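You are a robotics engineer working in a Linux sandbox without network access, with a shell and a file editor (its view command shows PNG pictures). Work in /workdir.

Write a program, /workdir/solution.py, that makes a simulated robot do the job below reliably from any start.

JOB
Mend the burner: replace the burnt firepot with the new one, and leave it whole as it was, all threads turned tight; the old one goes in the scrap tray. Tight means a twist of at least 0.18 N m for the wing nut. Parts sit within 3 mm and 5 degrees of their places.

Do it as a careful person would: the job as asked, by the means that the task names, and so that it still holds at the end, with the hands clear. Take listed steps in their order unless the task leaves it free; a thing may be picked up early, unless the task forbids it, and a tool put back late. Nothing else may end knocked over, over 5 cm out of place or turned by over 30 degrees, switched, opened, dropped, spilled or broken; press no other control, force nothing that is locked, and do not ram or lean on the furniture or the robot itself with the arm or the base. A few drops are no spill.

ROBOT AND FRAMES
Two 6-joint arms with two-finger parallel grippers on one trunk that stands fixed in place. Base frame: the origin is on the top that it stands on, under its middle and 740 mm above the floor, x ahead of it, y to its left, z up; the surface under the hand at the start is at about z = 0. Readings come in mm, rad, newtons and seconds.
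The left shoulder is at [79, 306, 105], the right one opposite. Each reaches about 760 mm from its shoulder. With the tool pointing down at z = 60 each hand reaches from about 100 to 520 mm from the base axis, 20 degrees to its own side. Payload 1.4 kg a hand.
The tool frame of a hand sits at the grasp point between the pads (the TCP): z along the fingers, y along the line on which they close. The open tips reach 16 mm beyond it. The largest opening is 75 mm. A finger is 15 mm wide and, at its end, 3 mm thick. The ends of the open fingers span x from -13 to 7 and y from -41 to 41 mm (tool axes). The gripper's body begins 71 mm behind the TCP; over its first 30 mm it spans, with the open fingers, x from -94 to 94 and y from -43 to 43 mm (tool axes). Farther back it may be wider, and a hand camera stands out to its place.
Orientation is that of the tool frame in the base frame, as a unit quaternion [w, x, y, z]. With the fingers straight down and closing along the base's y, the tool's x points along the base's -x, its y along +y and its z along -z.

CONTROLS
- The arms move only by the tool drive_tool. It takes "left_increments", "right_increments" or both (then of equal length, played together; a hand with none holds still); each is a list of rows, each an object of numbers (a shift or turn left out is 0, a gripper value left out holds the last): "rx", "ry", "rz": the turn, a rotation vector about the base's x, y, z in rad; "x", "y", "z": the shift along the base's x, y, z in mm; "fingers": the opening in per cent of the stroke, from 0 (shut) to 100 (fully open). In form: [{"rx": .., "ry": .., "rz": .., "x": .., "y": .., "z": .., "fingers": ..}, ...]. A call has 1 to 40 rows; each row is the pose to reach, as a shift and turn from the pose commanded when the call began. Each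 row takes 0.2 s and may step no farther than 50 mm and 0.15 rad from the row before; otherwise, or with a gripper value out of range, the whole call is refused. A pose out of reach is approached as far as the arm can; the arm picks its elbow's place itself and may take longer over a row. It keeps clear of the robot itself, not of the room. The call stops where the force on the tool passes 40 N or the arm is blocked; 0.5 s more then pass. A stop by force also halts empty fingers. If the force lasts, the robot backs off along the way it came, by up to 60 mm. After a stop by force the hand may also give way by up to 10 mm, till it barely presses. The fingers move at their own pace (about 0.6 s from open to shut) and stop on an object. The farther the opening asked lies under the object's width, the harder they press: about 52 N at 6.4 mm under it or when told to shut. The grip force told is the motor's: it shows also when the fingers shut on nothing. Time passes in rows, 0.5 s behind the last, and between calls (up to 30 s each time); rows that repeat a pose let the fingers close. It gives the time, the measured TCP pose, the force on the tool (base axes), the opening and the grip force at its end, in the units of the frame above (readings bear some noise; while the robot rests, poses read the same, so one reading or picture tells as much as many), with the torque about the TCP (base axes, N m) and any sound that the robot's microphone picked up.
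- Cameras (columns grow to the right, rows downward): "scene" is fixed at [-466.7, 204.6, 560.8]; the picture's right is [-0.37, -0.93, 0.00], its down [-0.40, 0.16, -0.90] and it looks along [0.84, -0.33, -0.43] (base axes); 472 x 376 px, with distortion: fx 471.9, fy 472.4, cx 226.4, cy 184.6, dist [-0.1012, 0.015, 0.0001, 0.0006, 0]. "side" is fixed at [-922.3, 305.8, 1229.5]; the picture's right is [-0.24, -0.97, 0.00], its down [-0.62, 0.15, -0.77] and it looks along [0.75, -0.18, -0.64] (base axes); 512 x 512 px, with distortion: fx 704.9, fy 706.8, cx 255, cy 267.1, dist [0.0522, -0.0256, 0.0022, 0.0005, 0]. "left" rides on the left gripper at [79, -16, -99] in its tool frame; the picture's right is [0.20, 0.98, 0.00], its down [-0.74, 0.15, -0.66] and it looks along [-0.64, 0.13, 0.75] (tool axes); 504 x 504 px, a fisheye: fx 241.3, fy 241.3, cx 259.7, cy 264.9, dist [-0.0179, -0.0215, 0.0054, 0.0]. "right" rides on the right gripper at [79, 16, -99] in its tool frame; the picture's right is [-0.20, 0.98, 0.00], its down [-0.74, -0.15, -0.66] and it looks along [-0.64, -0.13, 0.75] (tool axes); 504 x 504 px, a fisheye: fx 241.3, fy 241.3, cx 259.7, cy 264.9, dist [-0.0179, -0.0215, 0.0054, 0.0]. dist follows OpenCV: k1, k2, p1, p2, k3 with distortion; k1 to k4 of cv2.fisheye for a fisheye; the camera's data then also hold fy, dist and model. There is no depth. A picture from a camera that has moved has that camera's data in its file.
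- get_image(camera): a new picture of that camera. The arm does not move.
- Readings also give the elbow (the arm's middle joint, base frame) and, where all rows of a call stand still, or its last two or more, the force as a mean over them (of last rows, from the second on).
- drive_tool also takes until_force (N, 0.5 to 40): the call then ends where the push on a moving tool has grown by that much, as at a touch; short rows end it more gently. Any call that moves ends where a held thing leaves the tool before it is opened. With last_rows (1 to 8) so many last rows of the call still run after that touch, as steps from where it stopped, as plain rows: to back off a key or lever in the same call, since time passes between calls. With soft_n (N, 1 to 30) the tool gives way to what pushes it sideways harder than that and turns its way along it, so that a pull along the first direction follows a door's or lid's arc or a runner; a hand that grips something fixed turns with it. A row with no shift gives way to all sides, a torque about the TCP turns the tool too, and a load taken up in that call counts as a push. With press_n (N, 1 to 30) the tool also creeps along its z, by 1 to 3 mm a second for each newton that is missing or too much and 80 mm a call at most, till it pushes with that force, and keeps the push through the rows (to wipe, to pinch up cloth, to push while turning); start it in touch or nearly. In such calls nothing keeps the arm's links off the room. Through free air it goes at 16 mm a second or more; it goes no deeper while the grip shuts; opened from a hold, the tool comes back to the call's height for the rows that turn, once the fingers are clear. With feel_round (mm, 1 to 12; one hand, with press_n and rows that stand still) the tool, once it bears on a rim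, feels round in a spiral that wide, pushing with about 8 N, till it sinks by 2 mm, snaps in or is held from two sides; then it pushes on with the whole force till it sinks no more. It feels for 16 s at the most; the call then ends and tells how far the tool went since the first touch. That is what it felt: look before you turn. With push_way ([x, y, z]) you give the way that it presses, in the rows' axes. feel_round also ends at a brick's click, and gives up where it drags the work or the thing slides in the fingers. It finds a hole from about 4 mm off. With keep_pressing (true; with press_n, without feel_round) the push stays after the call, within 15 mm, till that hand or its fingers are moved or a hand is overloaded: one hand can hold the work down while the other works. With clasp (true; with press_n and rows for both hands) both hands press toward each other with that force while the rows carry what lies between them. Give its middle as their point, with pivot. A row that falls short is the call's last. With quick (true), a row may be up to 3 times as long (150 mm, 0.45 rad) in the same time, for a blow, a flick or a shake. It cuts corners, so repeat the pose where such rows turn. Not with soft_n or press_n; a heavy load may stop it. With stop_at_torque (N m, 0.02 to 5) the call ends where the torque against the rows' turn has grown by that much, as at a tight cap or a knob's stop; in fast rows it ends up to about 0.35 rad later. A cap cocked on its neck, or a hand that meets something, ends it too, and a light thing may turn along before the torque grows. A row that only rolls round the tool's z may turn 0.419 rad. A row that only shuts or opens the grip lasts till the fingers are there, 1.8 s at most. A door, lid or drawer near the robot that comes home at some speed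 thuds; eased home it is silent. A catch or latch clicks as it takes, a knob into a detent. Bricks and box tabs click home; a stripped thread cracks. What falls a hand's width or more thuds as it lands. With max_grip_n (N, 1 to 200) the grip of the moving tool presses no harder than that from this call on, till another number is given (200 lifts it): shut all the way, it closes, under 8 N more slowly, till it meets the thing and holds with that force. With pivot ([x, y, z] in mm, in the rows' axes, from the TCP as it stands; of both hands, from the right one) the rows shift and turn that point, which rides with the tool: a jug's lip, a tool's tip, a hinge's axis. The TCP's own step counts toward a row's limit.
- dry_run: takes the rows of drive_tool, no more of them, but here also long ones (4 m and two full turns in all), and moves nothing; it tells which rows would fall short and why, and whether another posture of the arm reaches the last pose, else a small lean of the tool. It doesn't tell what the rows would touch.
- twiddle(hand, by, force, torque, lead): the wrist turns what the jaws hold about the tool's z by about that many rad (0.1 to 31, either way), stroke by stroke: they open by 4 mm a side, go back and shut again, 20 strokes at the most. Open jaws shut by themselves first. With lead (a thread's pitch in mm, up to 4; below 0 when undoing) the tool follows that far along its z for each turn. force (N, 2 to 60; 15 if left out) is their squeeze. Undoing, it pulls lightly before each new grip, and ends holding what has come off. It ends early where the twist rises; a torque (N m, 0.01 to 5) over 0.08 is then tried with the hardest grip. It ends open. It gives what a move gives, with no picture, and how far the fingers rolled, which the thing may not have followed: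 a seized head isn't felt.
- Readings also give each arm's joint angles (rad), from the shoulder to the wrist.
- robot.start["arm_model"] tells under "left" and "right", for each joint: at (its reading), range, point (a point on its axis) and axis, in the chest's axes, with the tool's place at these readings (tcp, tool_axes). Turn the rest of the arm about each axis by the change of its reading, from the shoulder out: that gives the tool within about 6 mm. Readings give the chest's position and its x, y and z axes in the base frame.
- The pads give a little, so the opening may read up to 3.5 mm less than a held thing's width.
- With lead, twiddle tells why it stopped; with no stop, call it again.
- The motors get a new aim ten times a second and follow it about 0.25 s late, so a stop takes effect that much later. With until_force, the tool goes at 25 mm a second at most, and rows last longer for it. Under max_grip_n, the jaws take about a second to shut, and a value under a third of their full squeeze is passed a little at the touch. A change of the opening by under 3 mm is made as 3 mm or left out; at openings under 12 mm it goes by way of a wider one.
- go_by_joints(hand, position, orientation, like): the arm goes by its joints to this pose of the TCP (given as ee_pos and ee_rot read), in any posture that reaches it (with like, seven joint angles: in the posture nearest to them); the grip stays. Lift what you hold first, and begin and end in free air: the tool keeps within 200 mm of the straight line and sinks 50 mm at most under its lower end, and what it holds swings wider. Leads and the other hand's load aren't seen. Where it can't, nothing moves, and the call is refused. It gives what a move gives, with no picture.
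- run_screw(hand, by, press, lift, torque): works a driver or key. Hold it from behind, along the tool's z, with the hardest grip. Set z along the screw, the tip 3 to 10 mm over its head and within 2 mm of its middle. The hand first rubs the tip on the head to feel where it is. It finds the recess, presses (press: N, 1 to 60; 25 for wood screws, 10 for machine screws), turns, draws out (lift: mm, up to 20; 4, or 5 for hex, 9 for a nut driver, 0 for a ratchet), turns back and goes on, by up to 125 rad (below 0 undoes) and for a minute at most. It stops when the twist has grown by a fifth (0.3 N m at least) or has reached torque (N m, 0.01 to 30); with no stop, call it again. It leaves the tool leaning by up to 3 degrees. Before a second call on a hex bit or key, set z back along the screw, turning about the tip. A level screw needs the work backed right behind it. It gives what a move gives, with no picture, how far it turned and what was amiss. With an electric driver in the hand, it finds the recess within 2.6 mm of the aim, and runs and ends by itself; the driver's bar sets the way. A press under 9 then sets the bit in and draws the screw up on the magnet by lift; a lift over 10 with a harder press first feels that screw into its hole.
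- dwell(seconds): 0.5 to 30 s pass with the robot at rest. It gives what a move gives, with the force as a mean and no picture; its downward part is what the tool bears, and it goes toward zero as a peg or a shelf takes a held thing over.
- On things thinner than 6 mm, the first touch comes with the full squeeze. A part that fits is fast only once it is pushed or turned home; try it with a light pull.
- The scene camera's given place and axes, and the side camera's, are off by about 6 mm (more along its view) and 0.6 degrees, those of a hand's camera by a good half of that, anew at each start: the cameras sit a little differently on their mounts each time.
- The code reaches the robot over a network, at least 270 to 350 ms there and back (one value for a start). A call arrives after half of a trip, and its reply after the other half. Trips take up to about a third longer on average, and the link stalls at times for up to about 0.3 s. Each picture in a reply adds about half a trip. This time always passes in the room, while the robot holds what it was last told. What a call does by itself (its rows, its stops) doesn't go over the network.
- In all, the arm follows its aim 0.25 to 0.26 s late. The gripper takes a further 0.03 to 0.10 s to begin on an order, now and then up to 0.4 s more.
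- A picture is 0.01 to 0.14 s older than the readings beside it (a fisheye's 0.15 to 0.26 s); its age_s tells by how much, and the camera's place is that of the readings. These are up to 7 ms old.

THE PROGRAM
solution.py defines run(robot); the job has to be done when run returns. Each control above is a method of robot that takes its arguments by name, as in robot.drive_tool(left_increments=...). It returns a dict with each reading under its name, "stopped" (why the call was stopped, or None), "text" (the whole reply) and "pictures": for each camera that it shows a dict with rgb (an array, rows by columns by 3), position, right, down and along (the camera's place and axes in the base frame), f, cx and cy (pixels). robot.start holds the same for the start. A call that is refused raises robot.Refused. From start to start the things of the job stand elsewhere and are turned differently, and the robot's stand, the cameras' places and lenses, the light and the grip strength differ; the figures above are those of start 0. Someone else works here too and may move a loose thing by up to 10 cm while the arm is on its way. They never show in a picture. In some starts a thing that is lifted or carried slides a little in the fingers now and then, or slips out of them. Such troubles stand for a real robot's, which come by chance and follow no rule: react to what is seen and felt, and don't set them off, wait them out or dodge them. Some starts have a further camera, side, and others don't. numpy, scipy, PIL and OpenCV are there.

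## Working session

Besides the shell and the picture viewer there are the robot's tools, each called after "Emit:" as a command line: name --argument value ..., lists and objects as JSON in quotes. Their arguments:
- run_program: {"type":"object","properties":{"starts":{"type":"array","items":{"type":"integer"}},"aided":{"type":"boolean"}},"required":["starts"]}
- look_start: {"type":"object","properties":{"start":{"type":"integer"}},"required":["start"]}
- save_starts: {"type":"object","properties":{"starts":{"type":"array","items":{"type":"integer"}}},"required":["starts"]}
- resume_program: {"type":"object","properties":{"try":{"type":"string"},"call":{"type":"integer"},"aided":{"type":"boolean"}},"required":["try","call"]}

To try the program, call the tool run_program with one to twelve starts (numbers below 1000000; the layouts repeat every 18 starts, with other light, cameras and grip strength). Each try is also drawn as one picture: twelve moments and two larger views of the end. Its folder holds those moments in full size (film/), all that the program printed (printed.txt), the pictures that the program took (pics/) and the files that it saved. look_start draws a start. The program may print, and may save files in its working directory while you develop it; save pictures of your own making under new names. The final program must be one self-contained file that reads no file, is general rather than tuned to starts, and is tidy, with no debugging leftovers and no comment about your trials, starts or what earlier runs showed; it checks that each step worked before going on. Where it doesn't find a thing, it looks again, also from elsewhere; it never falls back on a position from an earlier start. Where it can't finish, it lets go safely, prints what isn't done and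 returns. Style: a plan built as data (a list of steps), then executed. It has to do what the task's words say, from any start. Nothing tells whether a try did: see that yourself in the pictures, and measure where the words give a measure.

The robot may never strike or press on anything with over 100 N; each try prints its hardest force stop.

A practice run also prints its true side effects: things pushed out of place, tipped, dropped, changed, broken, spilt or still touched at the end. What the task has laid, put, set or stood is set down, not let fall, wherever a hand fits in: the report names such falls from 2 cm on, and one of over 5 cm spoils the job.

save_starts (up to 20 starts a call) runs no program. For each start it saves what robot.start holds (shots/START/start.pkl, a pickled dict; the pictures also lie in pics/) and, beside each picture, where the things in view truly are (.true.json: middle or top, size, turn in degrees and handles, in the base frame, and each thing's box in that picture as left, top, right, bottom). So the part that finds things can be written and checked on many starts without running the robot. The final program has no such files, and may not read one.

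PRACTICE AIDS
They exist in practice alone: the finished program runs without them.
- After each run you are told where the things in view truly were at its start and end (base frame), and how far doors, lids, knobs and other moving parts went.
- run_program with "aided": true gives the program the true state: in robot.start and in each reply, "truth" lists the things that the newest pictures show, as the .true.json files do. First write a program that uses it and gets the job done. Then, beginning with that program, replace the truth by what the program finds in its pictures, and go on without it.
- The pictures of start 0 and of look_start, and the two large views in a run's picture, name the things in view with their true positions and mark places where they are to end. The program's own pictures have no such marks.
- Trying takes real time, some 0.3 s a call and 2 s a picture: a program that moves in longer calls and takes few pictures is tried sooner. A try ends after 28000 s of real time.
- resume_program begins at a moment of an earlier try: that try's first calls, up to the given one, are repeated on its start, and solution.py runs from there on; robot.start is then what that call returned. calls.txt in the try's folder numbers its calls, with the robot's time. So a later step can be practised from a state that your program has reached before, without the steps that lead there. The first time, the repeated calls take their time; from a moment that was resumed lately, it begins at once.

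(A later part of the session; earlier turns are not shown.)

View /workdir/pics/m_scene_0.png

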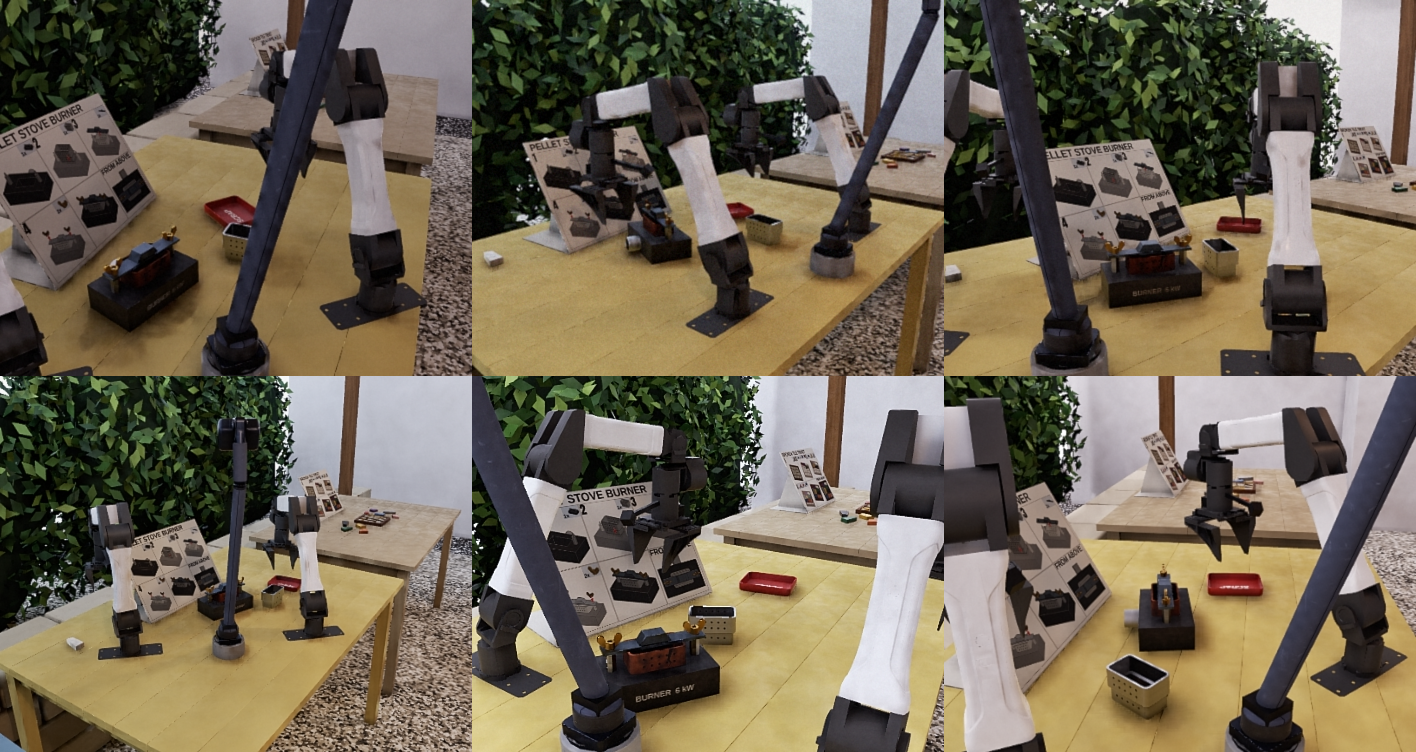

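View /workdir/pics/m_scene_1.png

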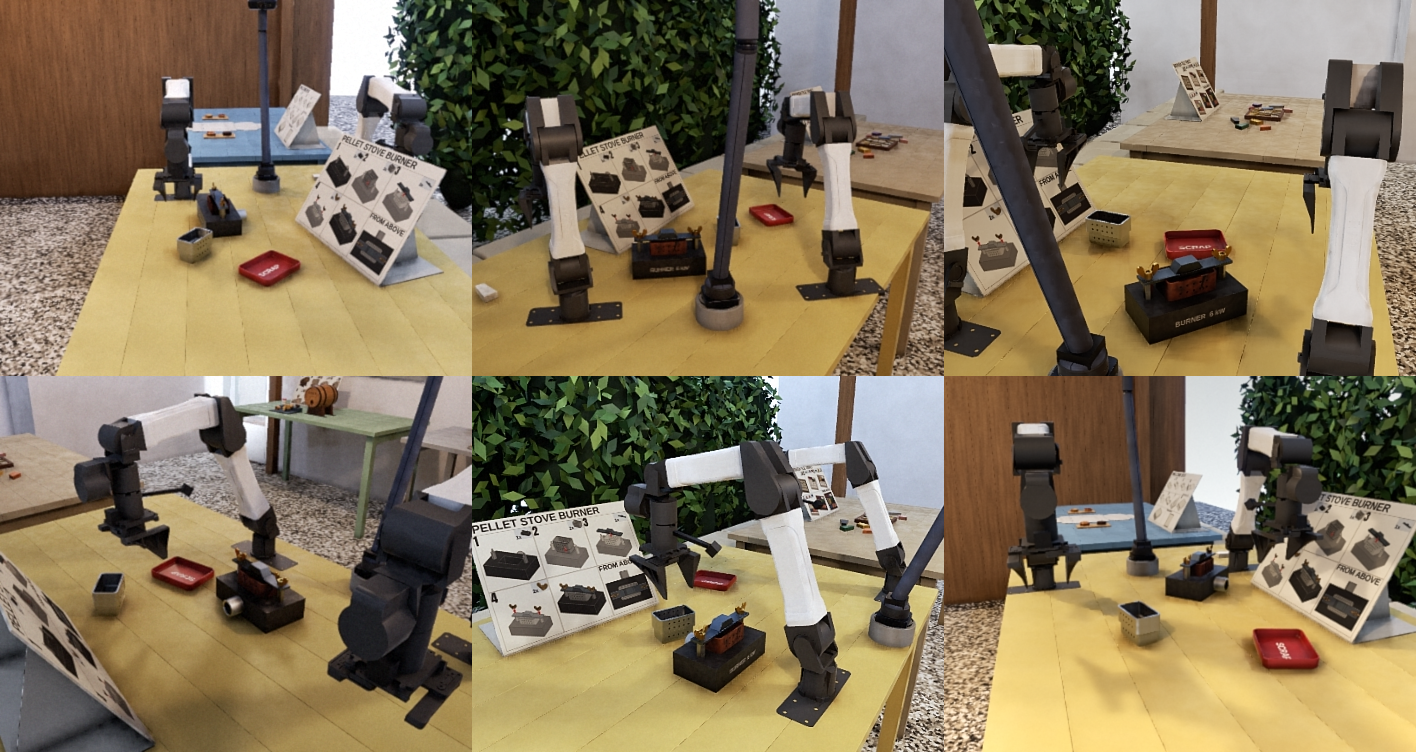

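View /workdir/pics/m_scene_2.png

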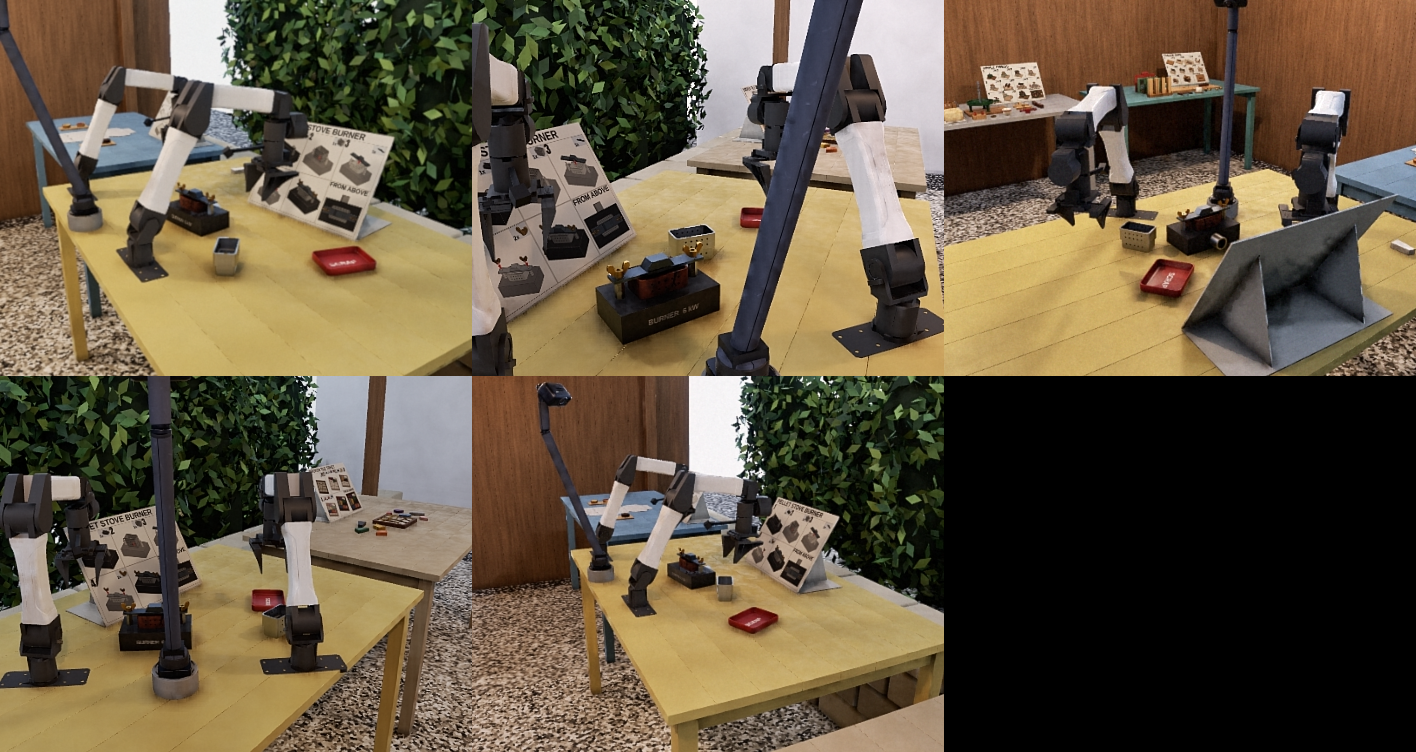

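```bash
cd /workdir; python3 -c "
import cv2,numpy as np
a=cv2.imread('shots/10/pics/000_scene.png')[110:290,0:220]
b=cv2.imread('shots/13/pics/000_scene.png')[200:360,100:300]
c=cv2.imread('shots/4/pics/000_scene.png')[210:370,100:300]
d=cv2.imread('shots/9/pics/000_scene.png')[140:300,170:370]
R=lambda i:cv2.resize(i,(700,560),interpolation=cv2.INTER_CUBIC)
cv2.imwrite('pics/z.png',np.vstack([np.hstack([R(a),R(b)]),np.hstack([R(c),R(d)])]))
"
```

```text
(no output)
```

View /workdir/pics/z.png

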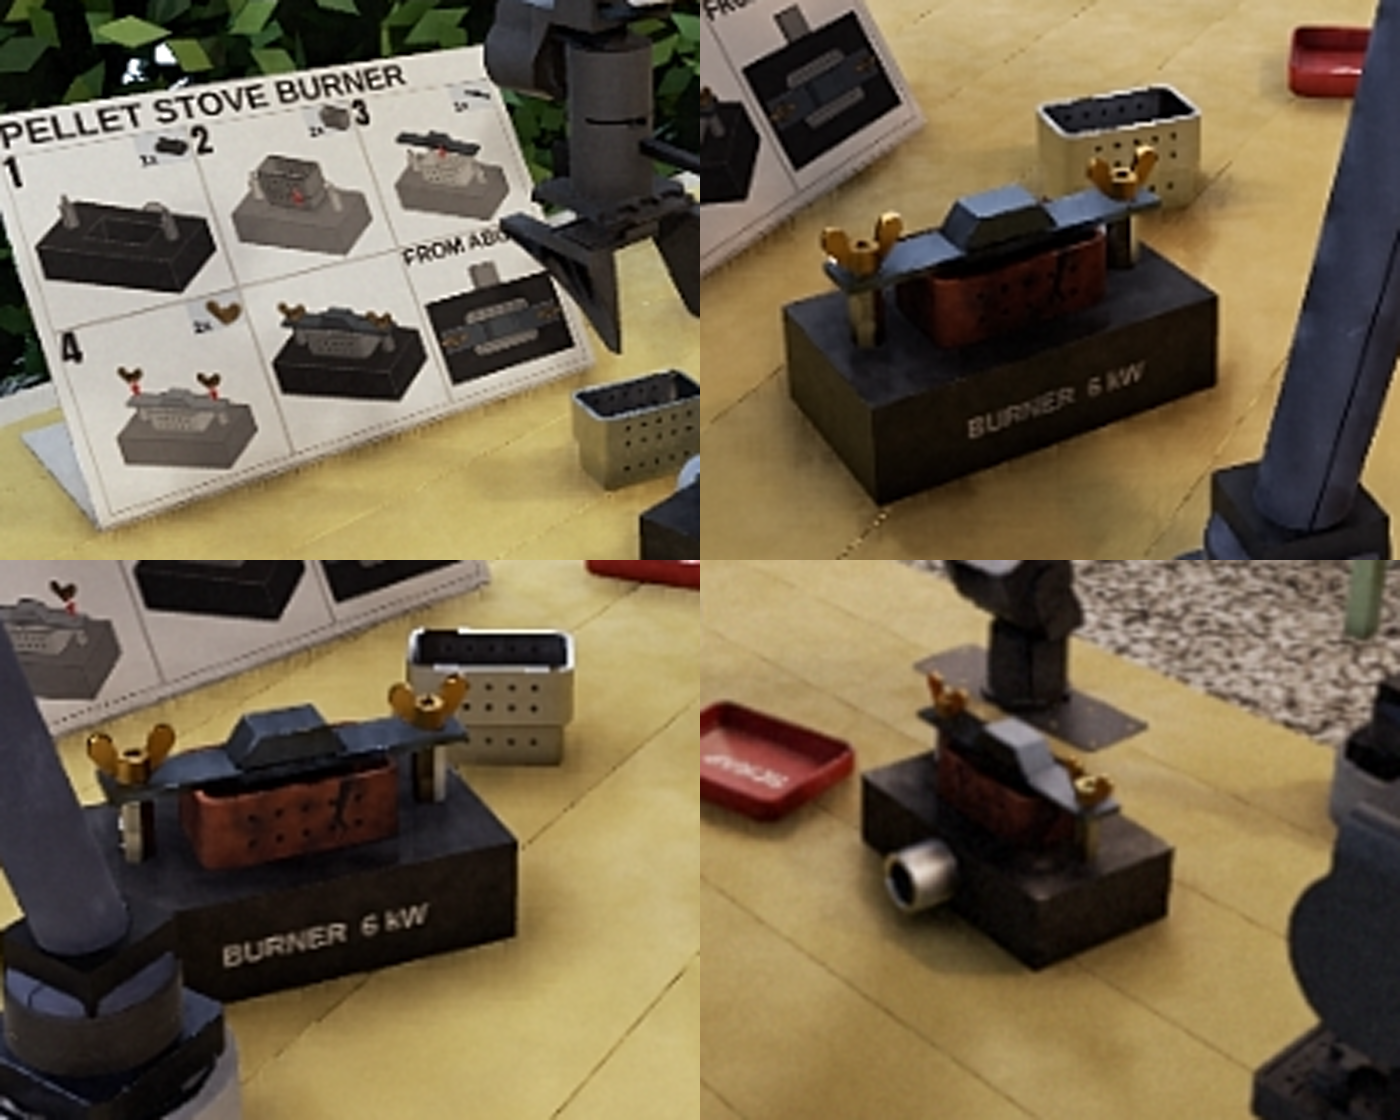

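```bash
mkdir -p /workdir/src && cd /workdir && cat > src/kin0.py <<'E'
import numpy as np, pickle, time, os
from scipy.spatial.transform import Rotation as Rot
def qmat(q): return Rot.from_quat([q[1],q[2],q[3],q[0]]).as_matrix()
def matq(R):
    x,y,z,w=Rot.from_matrix(R).as_quat(); return [w,x,y,z]
def rv(R): return Rot.from_matrix(R).as_rotvec()
def ex(v): return Rot.from_rotvec(v).as_matrix()
def Rz(a): return ex([0,0,a])
DOWN=np.diag([-1.,1,-1])
def pose(r,h): return np.array(r[h+'_ee_pos'],float),qmat(r[h+'_ee_rot'])
def rows_to(dp,dr,step=40,ang=0.12,fingers=None,hold=0):
    n=int(max(1,np.ceil(np.linalg.norm(dp)/step),np.ceil(np.linalg.norm(dr)/ang)))
    out=[]
    for i in list(range(1,n+1))+[n]*hold:
        s=i/n
        d=dict(x=dp[0]*s,y=dp[1]*s,z=dp[2]*s,rx=dr[0]*s,ry=dr[1]*s,rz=dr[2]*s)
        d={k:float(v) for k,v in d.items()}
        if fingers is not None: d['fingers']=fingers
        out.append(d)
    return out
E
cat > src/exp1.py <<'E'
def run(robot):
    print(os.getcwd(), os.listdir('.'), os.path.exists('/workdir/src'))
    r=robot.start
    print(r.get('truth'))
    log=[]
    h='right'
    def go(p,R,**k):
        nonlocal r
        p0,R0=pose(r,h)
        t=time.time()
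        r=robot.drive_tool(**{h+'_increments':rows_to(np.array(p)-p0,rv(R@R0.T),**k)})
        p1,R1=pose(r,h)
        print('go',np.round(p),'err',np.round(p1-p,1),np.round(np.degrees(rv(R1@R.T)),1),r['stopped'],list(r['pictures']),round(time.time()-t,1),r['t'])
    def pic(cam=h):
        t=time.time()
        g=robot.get_image(camera=cam); log.append(g); print('pic',round(time.time()-t,1))
        return g
    go([340,-200,160],Rz(0.4)@DOWN)
    print(r['text']); print(r.keys())
    g=pic(); print(g['text']); print(g.keys())
    T={t['name']:t for t in robot.start['truth'] if 'centre' in t} if isinstance(robot.start['truth'],list) else None
    c=np.array(T['baffle bar']['centre']); yaw=np.radians(T['baffle bar']['yaw'])
    u=np.array([np.cos(yaw),np.sin(yaw),0]); v=np.array([-u[1],u[0],0])
    for (a,b,z,ang) in [(0,0,150,90),(68,0,135,90),(-68,0,135,90),(0,-60,130,90),(0,0,150,135),(68,0,135,180),(0,0,140,180),(100,0,135,180),(0,0,140,45),(-68,0,135,20)]:
        p=c+a*u+b*v; p[2]=z
        R=Rz(yaw+np.radians(ang))@DOWN
        go(p,R); go(p,R); pic()
    pickle.dump(log,open('log.pkl','wb'))
E
cat src/kin0.py src/exp1.py > solution.py
```

```text
(no output)
```

Emit:
run_program --starts '[3]' --aided true

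```text
start 3: the program ran to its end; ended at 39 s after 32 calls; force stops 0; side effects: none; picture: runs/002_start3/film.png
truly, at the start (base frame, mm): burner base middle [313.0, -40.0, 48.0], turned -64.0 degrees; new firepot middle [312.0, -230.0, 30.0], turned 135.0 degrees; baffle bar middle [300.0, -46.0, 92.0], turned -64.0 degrees; wing nut middle [270.0, 15.0, 98.0], turned -64.0 degrees; wing nut middle [330.0, -107.0, 98.0], turned -64.0 degrees; burnt firepot middle [300.0, -46.0, 52.0], turned -64.0 degrees; scrap tray top [467.0, -332.0, 4.0], turned 51.0 degrees; scrap tray middle [467.0, -332.0, 11.0], turned 51.0 degrees; white tile shard middle [127.0, 480.0, 9.0], turned -136.0 degrees; leaflet middle [444.0, 139.0, 133.0], turned -47.0 degrees
truly, at the end (base frame, mm): burner base middle [313.0, -40.0, 48.0], turned -64.0 degrees; new firepot middle [312.0, -230.0, 30.0], turned 135.0 degrees; baffle bar middle [300.0, -46.0, 92.0], turned -64.0 degrees; wing nut middle [270.0, 15.0, 98.0], turned -64.0 degrees; wing nut middle [330.0, -107.0, 98.0], turned -64.0 degrees; burnt firepot middle [300.0, -46.0, 52.0], turned -64.0 degrees; scrap tray top [467.0, -332.0, 4.0], turned 51.0 degrees; leaflet middle [444.0, 139.0, 133.0], turned -47.0 degrees; white tile shard middle [127.0, 480.0, 9.0], turned -136.0 degrees; scrap tray middle [467.0, -332.0, 11.0], turned 51.0 degrees
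ot: [0.0, -0.192, 0.981, 0.002]
right_force: [4.0, 1.7, 2.5]
right_ft_torque: [0.02, -0.03, -0.01]
right_finger_gap: 75.0
right_grasp_force: 0.0
right_joint angles: [0.344, 0.286, 0.0, 1.375, 1.478, 1.567, -0.042]
right_elbow: [149.0, -268.1, 358.0]
right joints allow a turn about the tool's z of: [2.094, -2.094]
chest position: [0.2, -0.0, 104.9]
chest axes: [[1.0, 0.0, 0.0], [0.0, 1.0, 0.0], [0.0, 0.0, 1.0]]
dict_keys(['stopped', 'text', 't', 'left_ee_pos', 'left_ee_rot', 'left_force', 'left_ft_torque', 'left_finger_gap', 'left_grasp_force', 'left_joint angles', 'left_elbow', 'right_ee_pos', 'right_ee_rot', 'right_force', 'right_ft_torque', 'right_finger_gap', 'right_grasp_force', 'right_joint angles', 'right_elbow', "right joints allow a turn about the tool's z of", 'chest position', 'chest axes', 'truth', 'pictures'])
pic 1.5
taken
dict_keys(['stopped', 'text', 'taken', 'truth', 'pictures'])
go [300. -46. 150.] err [  1.  -11.3   4.8] [ 0.8 -0.9  0.5] None [] 2.3 4.0
go [300. -46. 150.] err [ 0.3 -1.  -2. ] [ 0.3 -0.3  0.1] None [] 1.3 5.2
pic 1.4
go [ 330. -107.  135.] err [-2.2  3.3 -1.9] [-1.2  1.5 -0.3] None [] 2.5 7.1
go [ 330. -107.  135.] err [-0.2 -1.3 -0.6] [-0.1 -0.1  0. ] None [] 1.8 8.2
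pic 1.2
go [270.  15. 135.] err [ 2.2 -1.2  2.3] [ 1.2 -0.9  0.3] None [] 2.4 10.4
go [270.  15. 135.] err [1.8 0.1 2.2] [ 1.3 -1.   0.3] None [] 1.8 11.5
pic 1.2
go [246. -72. 130.] err [-4.7  0.7 -4. ] [-1.8  1.2 -0.3] None [] 2.0 13.6
go [246. -72. 130.] err [ 0.5 -0.8  0.3] [ 0.1 -0.4  0. ] None [] 1.0 14.6
pic 1.2
go [300. -46. 150.] err [ 3.3 -2.5  0.8] [ 0.9 -0.3 -1. ] None [] 2.4 17.5
go [300. -46. 150.] err [0.6 2.2 0.8] [ 1.  -0.6  0.4] None [] 1.5 18.6
pic 1.1
go [ 330. -107.  135.] err [-3.9  2.3 -2.7] [-2.1  0.4  0.2] None [] 2.5 21.5
go [ 330. -107.  135.] err [ 1.8 -1.6  0.1] [-0.4 -0.4  0.1] None [] 1.0 22.6
pic 1.5
go [300. -46. 140.] err [ 2.9 -2.9  2.4] [ 0.8 -0.6  0.2] None [] 1.8 24.5
go [300. -46. 140.] err [-0.2 -0.8 -0.3] [ 0.3 -0.  -0.1] None [] 1.3 25.6
pic 1.2
go [ 344. -136.  135.] err [-3.3  3.2 -3. ] [-0.6  0.9 -0.2] None [] 2.0 27.6
go [ 344. -136.  135.] err [-0.9  0.7 -0.5] [-0.3  0.2 -0. ] None [] 1.2 28.8
pic 1.2
go [300. -46. 140.] err [ 2.4 -3.   1.4] [-1.1  0.3  0.6] None [] 8.2 34.3
go [300. -46. 140.] err [ 0.1 -0.5 -0.1] [-0.4  0.4 -0.3] None [] 1.2 35.4
pic 1.2
go [270.  15. 135.] err [-0.9  1.6  1.8] [ 0.3 -0.4  0.1] None [] 1.6 37.7
go [270.  15. 135.] err [-0.5  0.8  1.5] [ 0.3 -0.2 -0. ] None [] 1.0 38.7
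pic 1.0
```

```bash
cd /workdir; ls runs/002_start3 runs/002_start3/pics; head -c 1500 runs/002_start3/printed.txt; echo; head -5 runs/002_start3/calls.txt | cut -c1-300; python3 -c "
import cv2,numpy as np,glob
fs=sorted(glob.glob('runs/002_start3/pics/*right.png'))
print(fs)
ims=[cv2.imread(f) for f in fs][-10:]
cv2.imwrite('pics/z.png',np.vstack([np.hstack(ims[0:3]),np.hstack(ims[3:6])]))
cv2.imwrite('pics/z2.png',np.vstack([np.hstack(ims[6:8]),np.hstack(ims[8:10])]))
"
```

```text
runs/002_start3:
calls.txt
film
film.png
log.pkl
pics
printed.txt
solution.py

runs/002_start3/pics:
000_left.json
000_left.png
000_right.json
000_right.png
000_scene.json
000_scene.png
000_side.json
000_side.png
002_right.json
002_right.png
006_right.json
006_right.png
009_right.json
009_right.png
013_right.json
013_right.png
016_right.json
016_right.png
020_right.json
020_right.png
024_right.json
024_right.png
027_right.json
027_right.png
031_right.json
031_right.png
035_right.json
035_right.png
038_right.json
038_right.png
/workdir/runs/002_start3 ['.link', 'solution.py', 'printed.txt', 'pics'] True
[{'name': 'burner base', 'centre': [313.0, -40.0, 48.0], 'size': [180.0, 134.0, 95.0], 'yaw': -64.0, 'tilt': 0, 'foot_top_z': [0.0, 95.0]}, {'name': 'new firepot', 'centre': [312.0, -230.0, 30.0], 'size': [90.0, 54.0, 60.0], 'yaw': 135.0, 'tilt': 0, 'foot_top_z': [0.0, 60.0]}, {'name': 'baffle bar', 'centre': [300.0, -46.0, 92.0], 'size': [164.0, 28.0, 20.0], 'yaw': -64.0, 'tilt': 0, 'foot_top_z': [82.0, 102.0]}, {'name': 'wing nut', 'centre': [270.0, 15.0, 98.0], 'size': [38.0, 15.0, 22.0], 'yaw': -64.0, 'tilt': 0, 'foot_top_z': [87.0, 109.0]}, {'name': 'wing nut', 'centre': [330.0, -107.0, 98.0], 'size': [38.0, 15.0, 22.0], 'yaw': -64.0, 'tilt': 0, 'foot_top_z': [87.0, 109.0]}, {'name': 'burnt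 firepot', 'centre': [300.0, -46.0, 52.0], 'size': [90.0, 54.0, 60.0], 'yaw': -64.0, 'tilt': 0, 'foot_top_z': [22.0, 82.0]}, {'name': 'scrap tray', 'top': [467.0, -332.0, 4.0], 'size': [124.0, 94.0], 'yaw': 51.0}, {'name': 'scrap tray', 'centre': [467.0, -332.0, 11.0], 'size': [130.0, 100.0, 22.0], 'yaw': 51.0, 'tilt': 0, 'foot_top_z': [0.0, 22.0]}, {'name': 'white tile shard', 'centre': [127.0, 480.0, 9.0], 'size': [63.0, 33.0, 17.0], 'yaw': -136.0, 'tilt': 0, 'foot_top_z': [0.0, 17.0]}, {'name': 'leaflet', 'centre': [444.0, 139.0, 133.0], 'size': [420.0, 193.0, 265.0], 'yaw': -47.0, 'tilt': 0, 'foot_top_z': [0.0, 265.0]}]
go [ 340 -200  160] err [ 3.2  0.  -4.2] [ 0.2  0.  -0.8] None [] 1.8 1.6
t: 1.6
left_
1 1.6 s drive_tool
2 1.9 s get_image
3 4.0 s drive_tool
4 5.2 s drive_tool
5 5.6 s get_image
['runs/002_start3/pics/000_right.png', 'runs/002_start3/pics/002_right.png', 'runs/002_start3/pics/006_right.png', 'runs/002_start3/pics/009_right.png', 'runs/002_start3/pics/013_right.png', 'runs/002_start3/pics/016_right.png', 'runs/002_start3/pics/020_right.png', 'runs/002_start3/pics/024_right.png', 'runs/002_start3/pics/027_right.png', 'runs/002_start3/pics/031_right.png', 'runs/002_start3/pics/035_right.png', 'runs/002_start3/pics/038_right.png']
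```

View /workdir/pics/z.png

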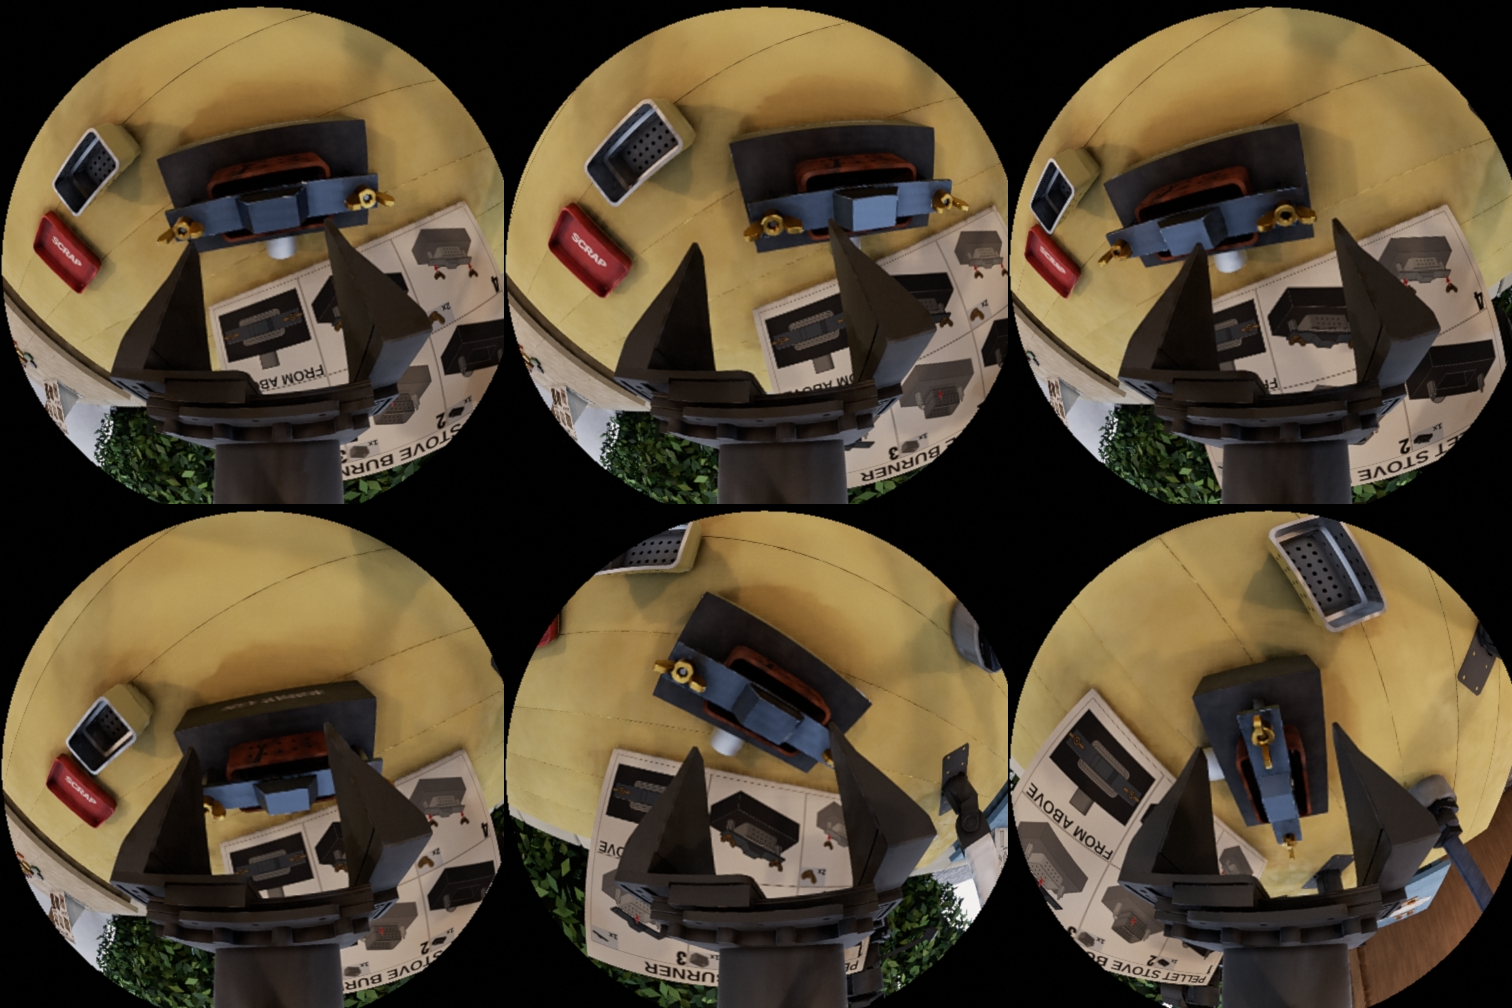

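```bash
cd /workdir; python3 -c "
import cv2,numpy as np,glob
def C(n,x,y,w=260,h=190):
    im=cv2.imread(f'runs/002_start3/pics/{n:03d}_right.png')[y:y+h,x:x+w]
    im=(255*(im/255.)**0.7).astype(np.uint8)
    return cv2.resize(im,None,fx=3,fy=3,interpolation=cv2.INTER_CUBIC)
cv2.imwrite('pics/z.png',np.vstack([np.hstack([C(6,150,100),C(9,215,100)]),np.hstack([C(20,130,80),C(24,130,140)])]))
"
```

```text
(no output)
```

View /workdir/pics/z.png

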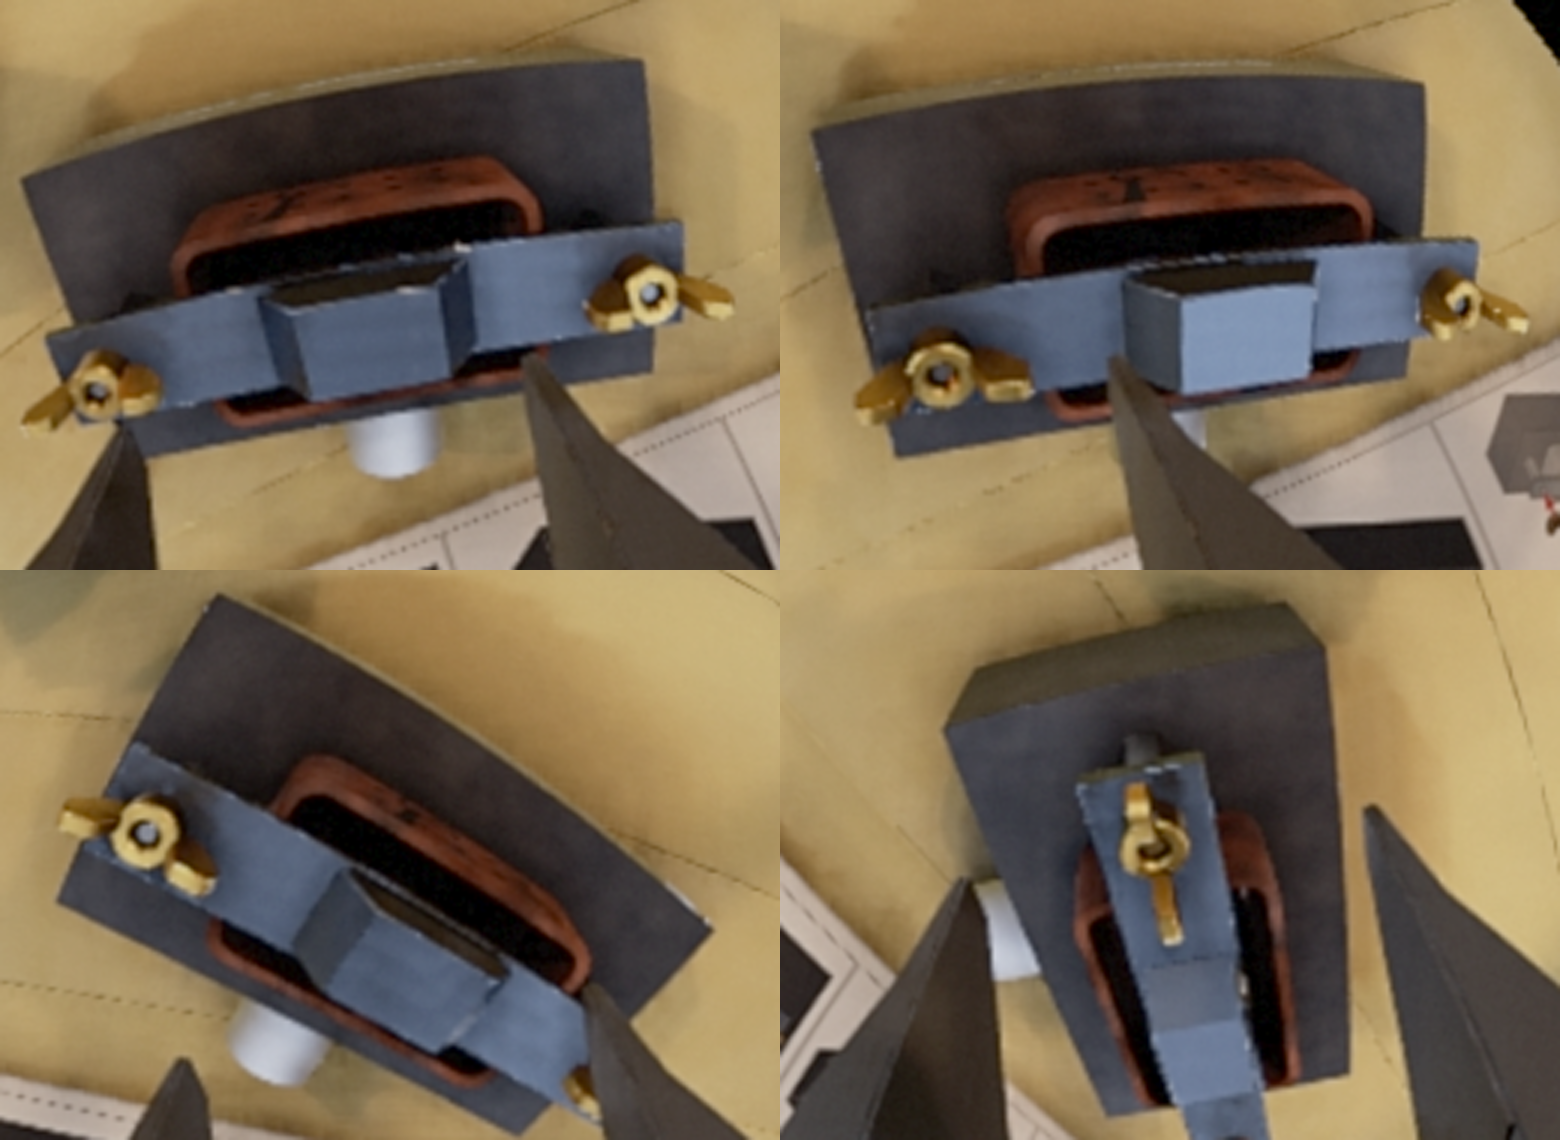

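```bash
cd /workdir && cat > src/a_geom.py <<'E'
import numpy as np
import cv2
from scipy.optimize import least_squares
from scipy.spatial import ConvexHull
from scipy.spatial.transform import Rotation

# ---------------------------------------------------------------- frames

UP = np.array([0.0, 0.0, 1.0])
DOWN = np.diag([-1.0, 1.0, -1.0])


def turn(vector):
    return Rotation.from_rotvec(np.array(vector, float)).as_matrix()


def turn_of(matrix):
    return Rotation.from_matrix(matrix[:3, :3]).as_rotvec()


def spin(angle):
    c, s = np.cos(angle), np.sin(angle)
    return np.array([[c, -s, 0], [s, c, 0], [0, 0, 1.0]])


def frame(place=(0, 0, 0), axes=None):
    out = np.eye(4)
    out[:3, 3] = place
    if axes is not None:
        out[:3, :3] = axes
    return out


def flat(x, y, yaw, z=0.0):
    return frame((x, y, z), spin(yaw))


def inv(pose):
    return frame(-pose[:3, :3].T @ pose[:3, 3], pose[:3, :3].T)


def carry(pose, points):
    return np.asarray(points, float) @ pose[:3, :3].T + pose[:3, 3]


def yaw_of(pose):
    return np.arctan2(pose[1, 0], pose[0, 0])


def wrap(angle, period=2 * np.pi):
    return (angle + period / 2) % period - period / 2


def norm(vector):
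    return float(np.linalg.norm(vector))


def unit(vectors):
    vectors = np.asarray(vectors, float)
    return vectors / np.maximum(np.linalg.norm(vectors, axis=-1, keepdims=True), 1e-9)


def nudged(pose, step):
    """The pose shifted by step[:3] and turned by step[3:], both in its own axes."""
    return pose @ frame(step[:3], turn(step[3:]))


def apart(pose, other):
    """The step that leads from pose to other, in the axes of pose."""
    between = inv(pose) @ other
    return np.r_[between[:3, 3], turn_of(between)]


# ---------------------------------------------------------------- pictures

class Picture:
    """One picture with its lens; pose is the camera's frame as the robot tells it."""

    def __init__(self, data):
        self.rgb = np.ascontiguousarray(data["rgb"], np.uint8)
        axes = np.array([data["right"], data["down"], data["along"]], float).T
        self.pose = frame(data["position"], Rotation.from_matrix(axes).as_matrix())
        self.focal = np.array([data["f"], data.get("fy", data["f"])], float)
        self.middle = np.array([data["cx"], data["cy"]], float)
        self.dist = np.r_[np.array(data.get("dist", []), float), np.zeros(5)][:5]
        self.fisheye = data.get("model") == "fisheye"
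        self.height, self.width = self.rgb.shape[:2]
        self.tone = cv2.GaussianBlur(255 * (self.rgb.astype(np.float32) / 255) ** 0.7, (0, 0), 0.6)

    def pixels(self, points):
        """Pixels of points given in the camera's frame."""
        x, y, z = np.moveaxis(np.asarray(points, float), -1, 0)
        k = self.dist
        if self.fisheye:
            r = np.maximum(np.hypot(x, y), 1e-9)
            a = np.minimum(np.arctan2(r, z), 2.0)
            s = a * (1 + a ** 2 * (k[0] + a ** 2 * (k[1] + a ** 2 * (k[2] + a ** 2 * k[3])))) / r
            u, v = x * s, y * s
        else:
            z = np.maximum(z, 0.6 * np.hypot(x, y) + 1e-6)
            x, y = x / z, y / z
            q = x * x + y * y
            s = 1 + q * (k[0] + q * (k[1] + q * k[4]))
            u = x * s + 2 * k[2] * x * y + k[3] * (q + 2 * x * x)
            v = y * s + 2 * k[3] * x * y + k[2] * (q + 2 * y * y)
        return np.stack([u, v], -1) * self.focal + self.middle

    def rays(self, pixels):
        """Unit rays, in the camera's frame, through these pixels."""
        want = (np.asarray(pixels, float) - self.middle) / self.focal
        guess = want.copy()
        for _ in range(8):
            a = np.maximum(np.linalg.norm(guess, axis=-1, keepdims=True), 1e-9)
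            if self.fisheye:
                ray = np.concatenate([guess / a * np.sin(a), np.cos(a)], -1)
            else:
                ray = unit(np.concatenate([guess, np.ones_like(a)], -1))
            guess += want - (self.pixels(ray) - self.middle) / self.focal
        return ray

    def inside(self, pixels, margin=3):
        u, v = np.moveaxis(pixels, -1, 0)
        ok = (u > margin) & (v > margin) & (u < self.width - 1 - margin) & (v < self.height - 1 - margin)
        if self.fisheye:
            ok &= np.linalg.norm(pixels - self.middle, axis=-1) < 1.05 * self.focal[0] - margin
        return ok


def sample(image, pixels):
    """Interpolated values of an image at an array of pixels."""
    spots = np.ascontiguousarray(pixels, np.float32).reshape(-1, 2)
    count = len(spots)
    spots = np.concatenate([spots, np.zeros((-count % 512 + 512 * (count == 0), 2), np.float32)])
    values = cv2.remap(image, spots.reshape(-1, 512, 2), None, cv2.INTER_LINEAR, borderMode=cv2.BORDER_REPLICATE)
    return values.reshape(len(spots), -1)[:count].reshape(pixels.shape[:-1] + image.shape[2:])


# ---------------------------------------------------------------- shapes

class Shape:
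    """Convex solids that hide things, and points along the edges that show in a picture."""

    def __init__(self, gap=3.0):
        self.gap = gap
        self.solids = []
        self.corners = []
        self.edges = np.zeros((0, 13))

    def edge(self, a, b, faces=None, ends=0.0):
        """An edge from a to b; with the normals of its two faces it shows only as an outline."""
        a, b = np.array(a, float), np.array(b, float)
        length = norm(b - a)
        count = max(1, int(round(length / self.gap)))
        points = a + np.outer((np.arange(count) + 0.5) / count, b - a)
        rest = np.r_[(b - a) / length, np.zeros(6) if faces is None else np.ravel(faces), length / count]
        self.edges = np.vstack([self.edges, np.c_[points, np.tile(rest, (count, 1))]])

    def loop(self, points):
        for a, b in zip(points, np.roll(points, -1, 0)):
            self.edge(a, b)

    def solid(self, points, drawn=True, sharp=0.9):
        hull = ConvexHull(np.array(points, float))
        planes = hull.equations
        self.solids.append(planes[np.unique(np.round(planes, 4), axis=0, return_index=True)[1]])
        self.corners.append(hull.points[hull.vertices])
        for i, neighbours in enumerate(hull.neighbors if drawn else []):
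            for k, j in enumerate(neighbours):
                bend = np.arccos(np.clip(planes[i, :3] @ planes[j, :3], -1, 1))
                if j > i and bend > 0.02:
                    a, b = hull.points[np.delete(hull.simplices[i], k)]
                    self.edge(a, b, None if bend > sharp else planes[[i, j], :3])
        return self

    def add(self, other, pose=np.eye(4), drawn=True):
        axes = pose[:3, :3]
        for planes, corners in zip(other.solids, other.corners):
            normals = planes[:, :3] @ axes.T
            self.solids.append(np.c_[normals, planes[:, 3] - normals @ pose[:3, 3]])
            self.corners.append(carry(pose, corners))
        if drawn:
            e = other.edges
            moved = [carry(pose, e[:, :3])] + [e[:, i:i + 3] @ axes.T for i in (3, 6, 9)] + [e[:, 12:]]
            self.edges = np.vstack([self.edges, np.hstack(moved)])
        return self

    def depths(self, eye, rays, grow=0.0):
        """For each solid, how many of its own lengths each ray runs till it enters (inf if it misses)."""
        out = []
        for planes in self.solids:
            start = planes[:, :3] @ eye + planes[:, 3] - grow
            slope = rays @ planes[:, :3].T
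            slope[np.abs(slope) < 1e-9] = 1e-9
            at = -start / slope
            enter = np.where(slope < 0, at, 0).max(-1).clip(0)
            leave = np.where(slope > 0, at, np.inf).min(-1)
            out.append(np.where(enter < leave, enter, np.inf))
        return np.array(out).reshape((len(out),) + rays.shape[:-1])

    def hides(self, eye, points, grow=-0.15):
        return (self.depths(eye, points - eye, grow) < 1).any(0)

    def showing(self, eye):
        """The edge points that can be seen from the eye, given in the shape's frame."""
        e = self.edges
        view = e[:, :3] - eye
        e = e[(view * e[:, 6:9]).sum(1) * (view * e[:, 9:12]).sum(1) <= 0]
        return e[~self.hides(eye, e[:, :3])]


def ring(length, width, radius, z, steps=4):
    """A rectangle with round corners, about the z axis."""
    points = []
    for k, (sx, sy) in enumerate([(1, 1), (-1, 1), (-1, -1), (1, -1)]):
        for a in (k + np.linspace(0, 1, steps + 1 if radius else 1)) * np.pi / 2:
            points.append([sx * (length / 2 - radius) + radius * np.cos(a),
                           sy * (width / 2 - radius) + radius * np.sin(a), z])
    return np.array(points)


def disc(radius, z, steps=16):
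    a = np.arange(steps) * 2 * np.pi / steps
    return np.c_[radius * np.cos(a), radius * np.sin(a), np.full(steps, z)]


def block(length, width, low, high, radius=0):
    return np.vstack([ring(length, width, radius, low), ring(length, width, radius, high)])


def rod(radius, low, high, steps=16):
    return np.vstack([disc(radius, low, steps), disc(radius, high, steps)])
E
cat > dev.py <<'E'
import numpy as np, cv2, json, pickle, glob, sys, time, os
np.set_printoptions(precision=2,suppress=True,linewidth=170)
def load(*names):
    g=globals()
    for n in names: exec(compile(open(f'/workdir/src/{n}.py').read(),n,'exec'),g)
load('a_geom')
def getpic(path):
    d=json.load(open(path[:-4]+'.json')); d['rgb']=cv2.imread(path)[:,:,::-1]
    return Picture(d)
def crop(pic,x,y,w,h,k=3,gam=0.7):
    im=pic.rgb[:,:,::-1]
    im=cv2.copyMakeBorder(im,300,300,300,300,cv2.BORDER_CONSTANT)[y+300:y+h+300,x+300:x+w+300]
    im=(255*(im/255.)**gam).astype(np.uint8)
    return cv2.resize(im,None,fx=k,fy=k,interpolation=cv2.INTER_CUBIC)
def dots(im,uv,x,y,k,col=(0,255,0),r=1):
    for u,v in uv:
        if abs(u)<3000 and abs(v)<3000: cv2.circle(im,(int(round(((u-x+.5)*k-.5)*16)),int(round(((v-y+.5)*k-.5)*16))),int(r*16),col,-1,cv2.LINE_AA,4)
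    return im
def overlay(pic,items,w=260,h=190,k=3,at=None,r=1):
    """items: list of (shape, pose in camera frame)"""
    uvs=[pic.pixels(carry(T,s.showing(inv(T)[:3,3])[:,:3])) for s,T in items]
    c=(uvs[0].max(0)+uvs[0].min(0))/2 if at is None else at
    x,y=int(np.clip(c[0],0,504)-w/2),int(np.clip(c[1],0,504)-h/2)
    im=crop(pic,x,y,w,h,k)
    for uv,col in zip(uvs,[(0,255,0),(255,0,255),(255,255,0),(0,0,255),(255,0,0)]*3): dots(im,uv,x,y,k,col,r)
    return im
def grid(ims,n,path='/workdir/pics/z.png'):
    ims=list(ims)
    while len(ims)%n: ims.append(np.zeros_like(ims[0]))
    cv2.imwrite(path,np.vstack([np.hstack(ims[i:i+n]) for i in range(0,len(ims),n)]))
E
cat > t1.py <<'E'
from dev import *
def burner(H=46):
    s=Shape()
    s.solid(block(180,104,0,H))
    s.solid(block(90,54,H,82,8)); s.loop(ring(82,46,4,82))
    s.solid(block(164,28,82,87))
    s.solid(np.vstack([ring(56,28,0,87),ring(36,28,0,102)]),sharp=.5)
    for x in(-68,68): s.solid(rod(7.5,87,98)+[x,0,0])
    return s
B=flat(300,-46,np.radians(-64))
fs=sorted(glob.glob('runs/002_start3/pics/*right.png'))[2:]
s=burner()
grid([overlay(p,[(s,inv(p.pose)@B)],k=2) for p in map(getpic,fs[:9])],3)
E
python3 t1.py
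```

```text
(no output)
```

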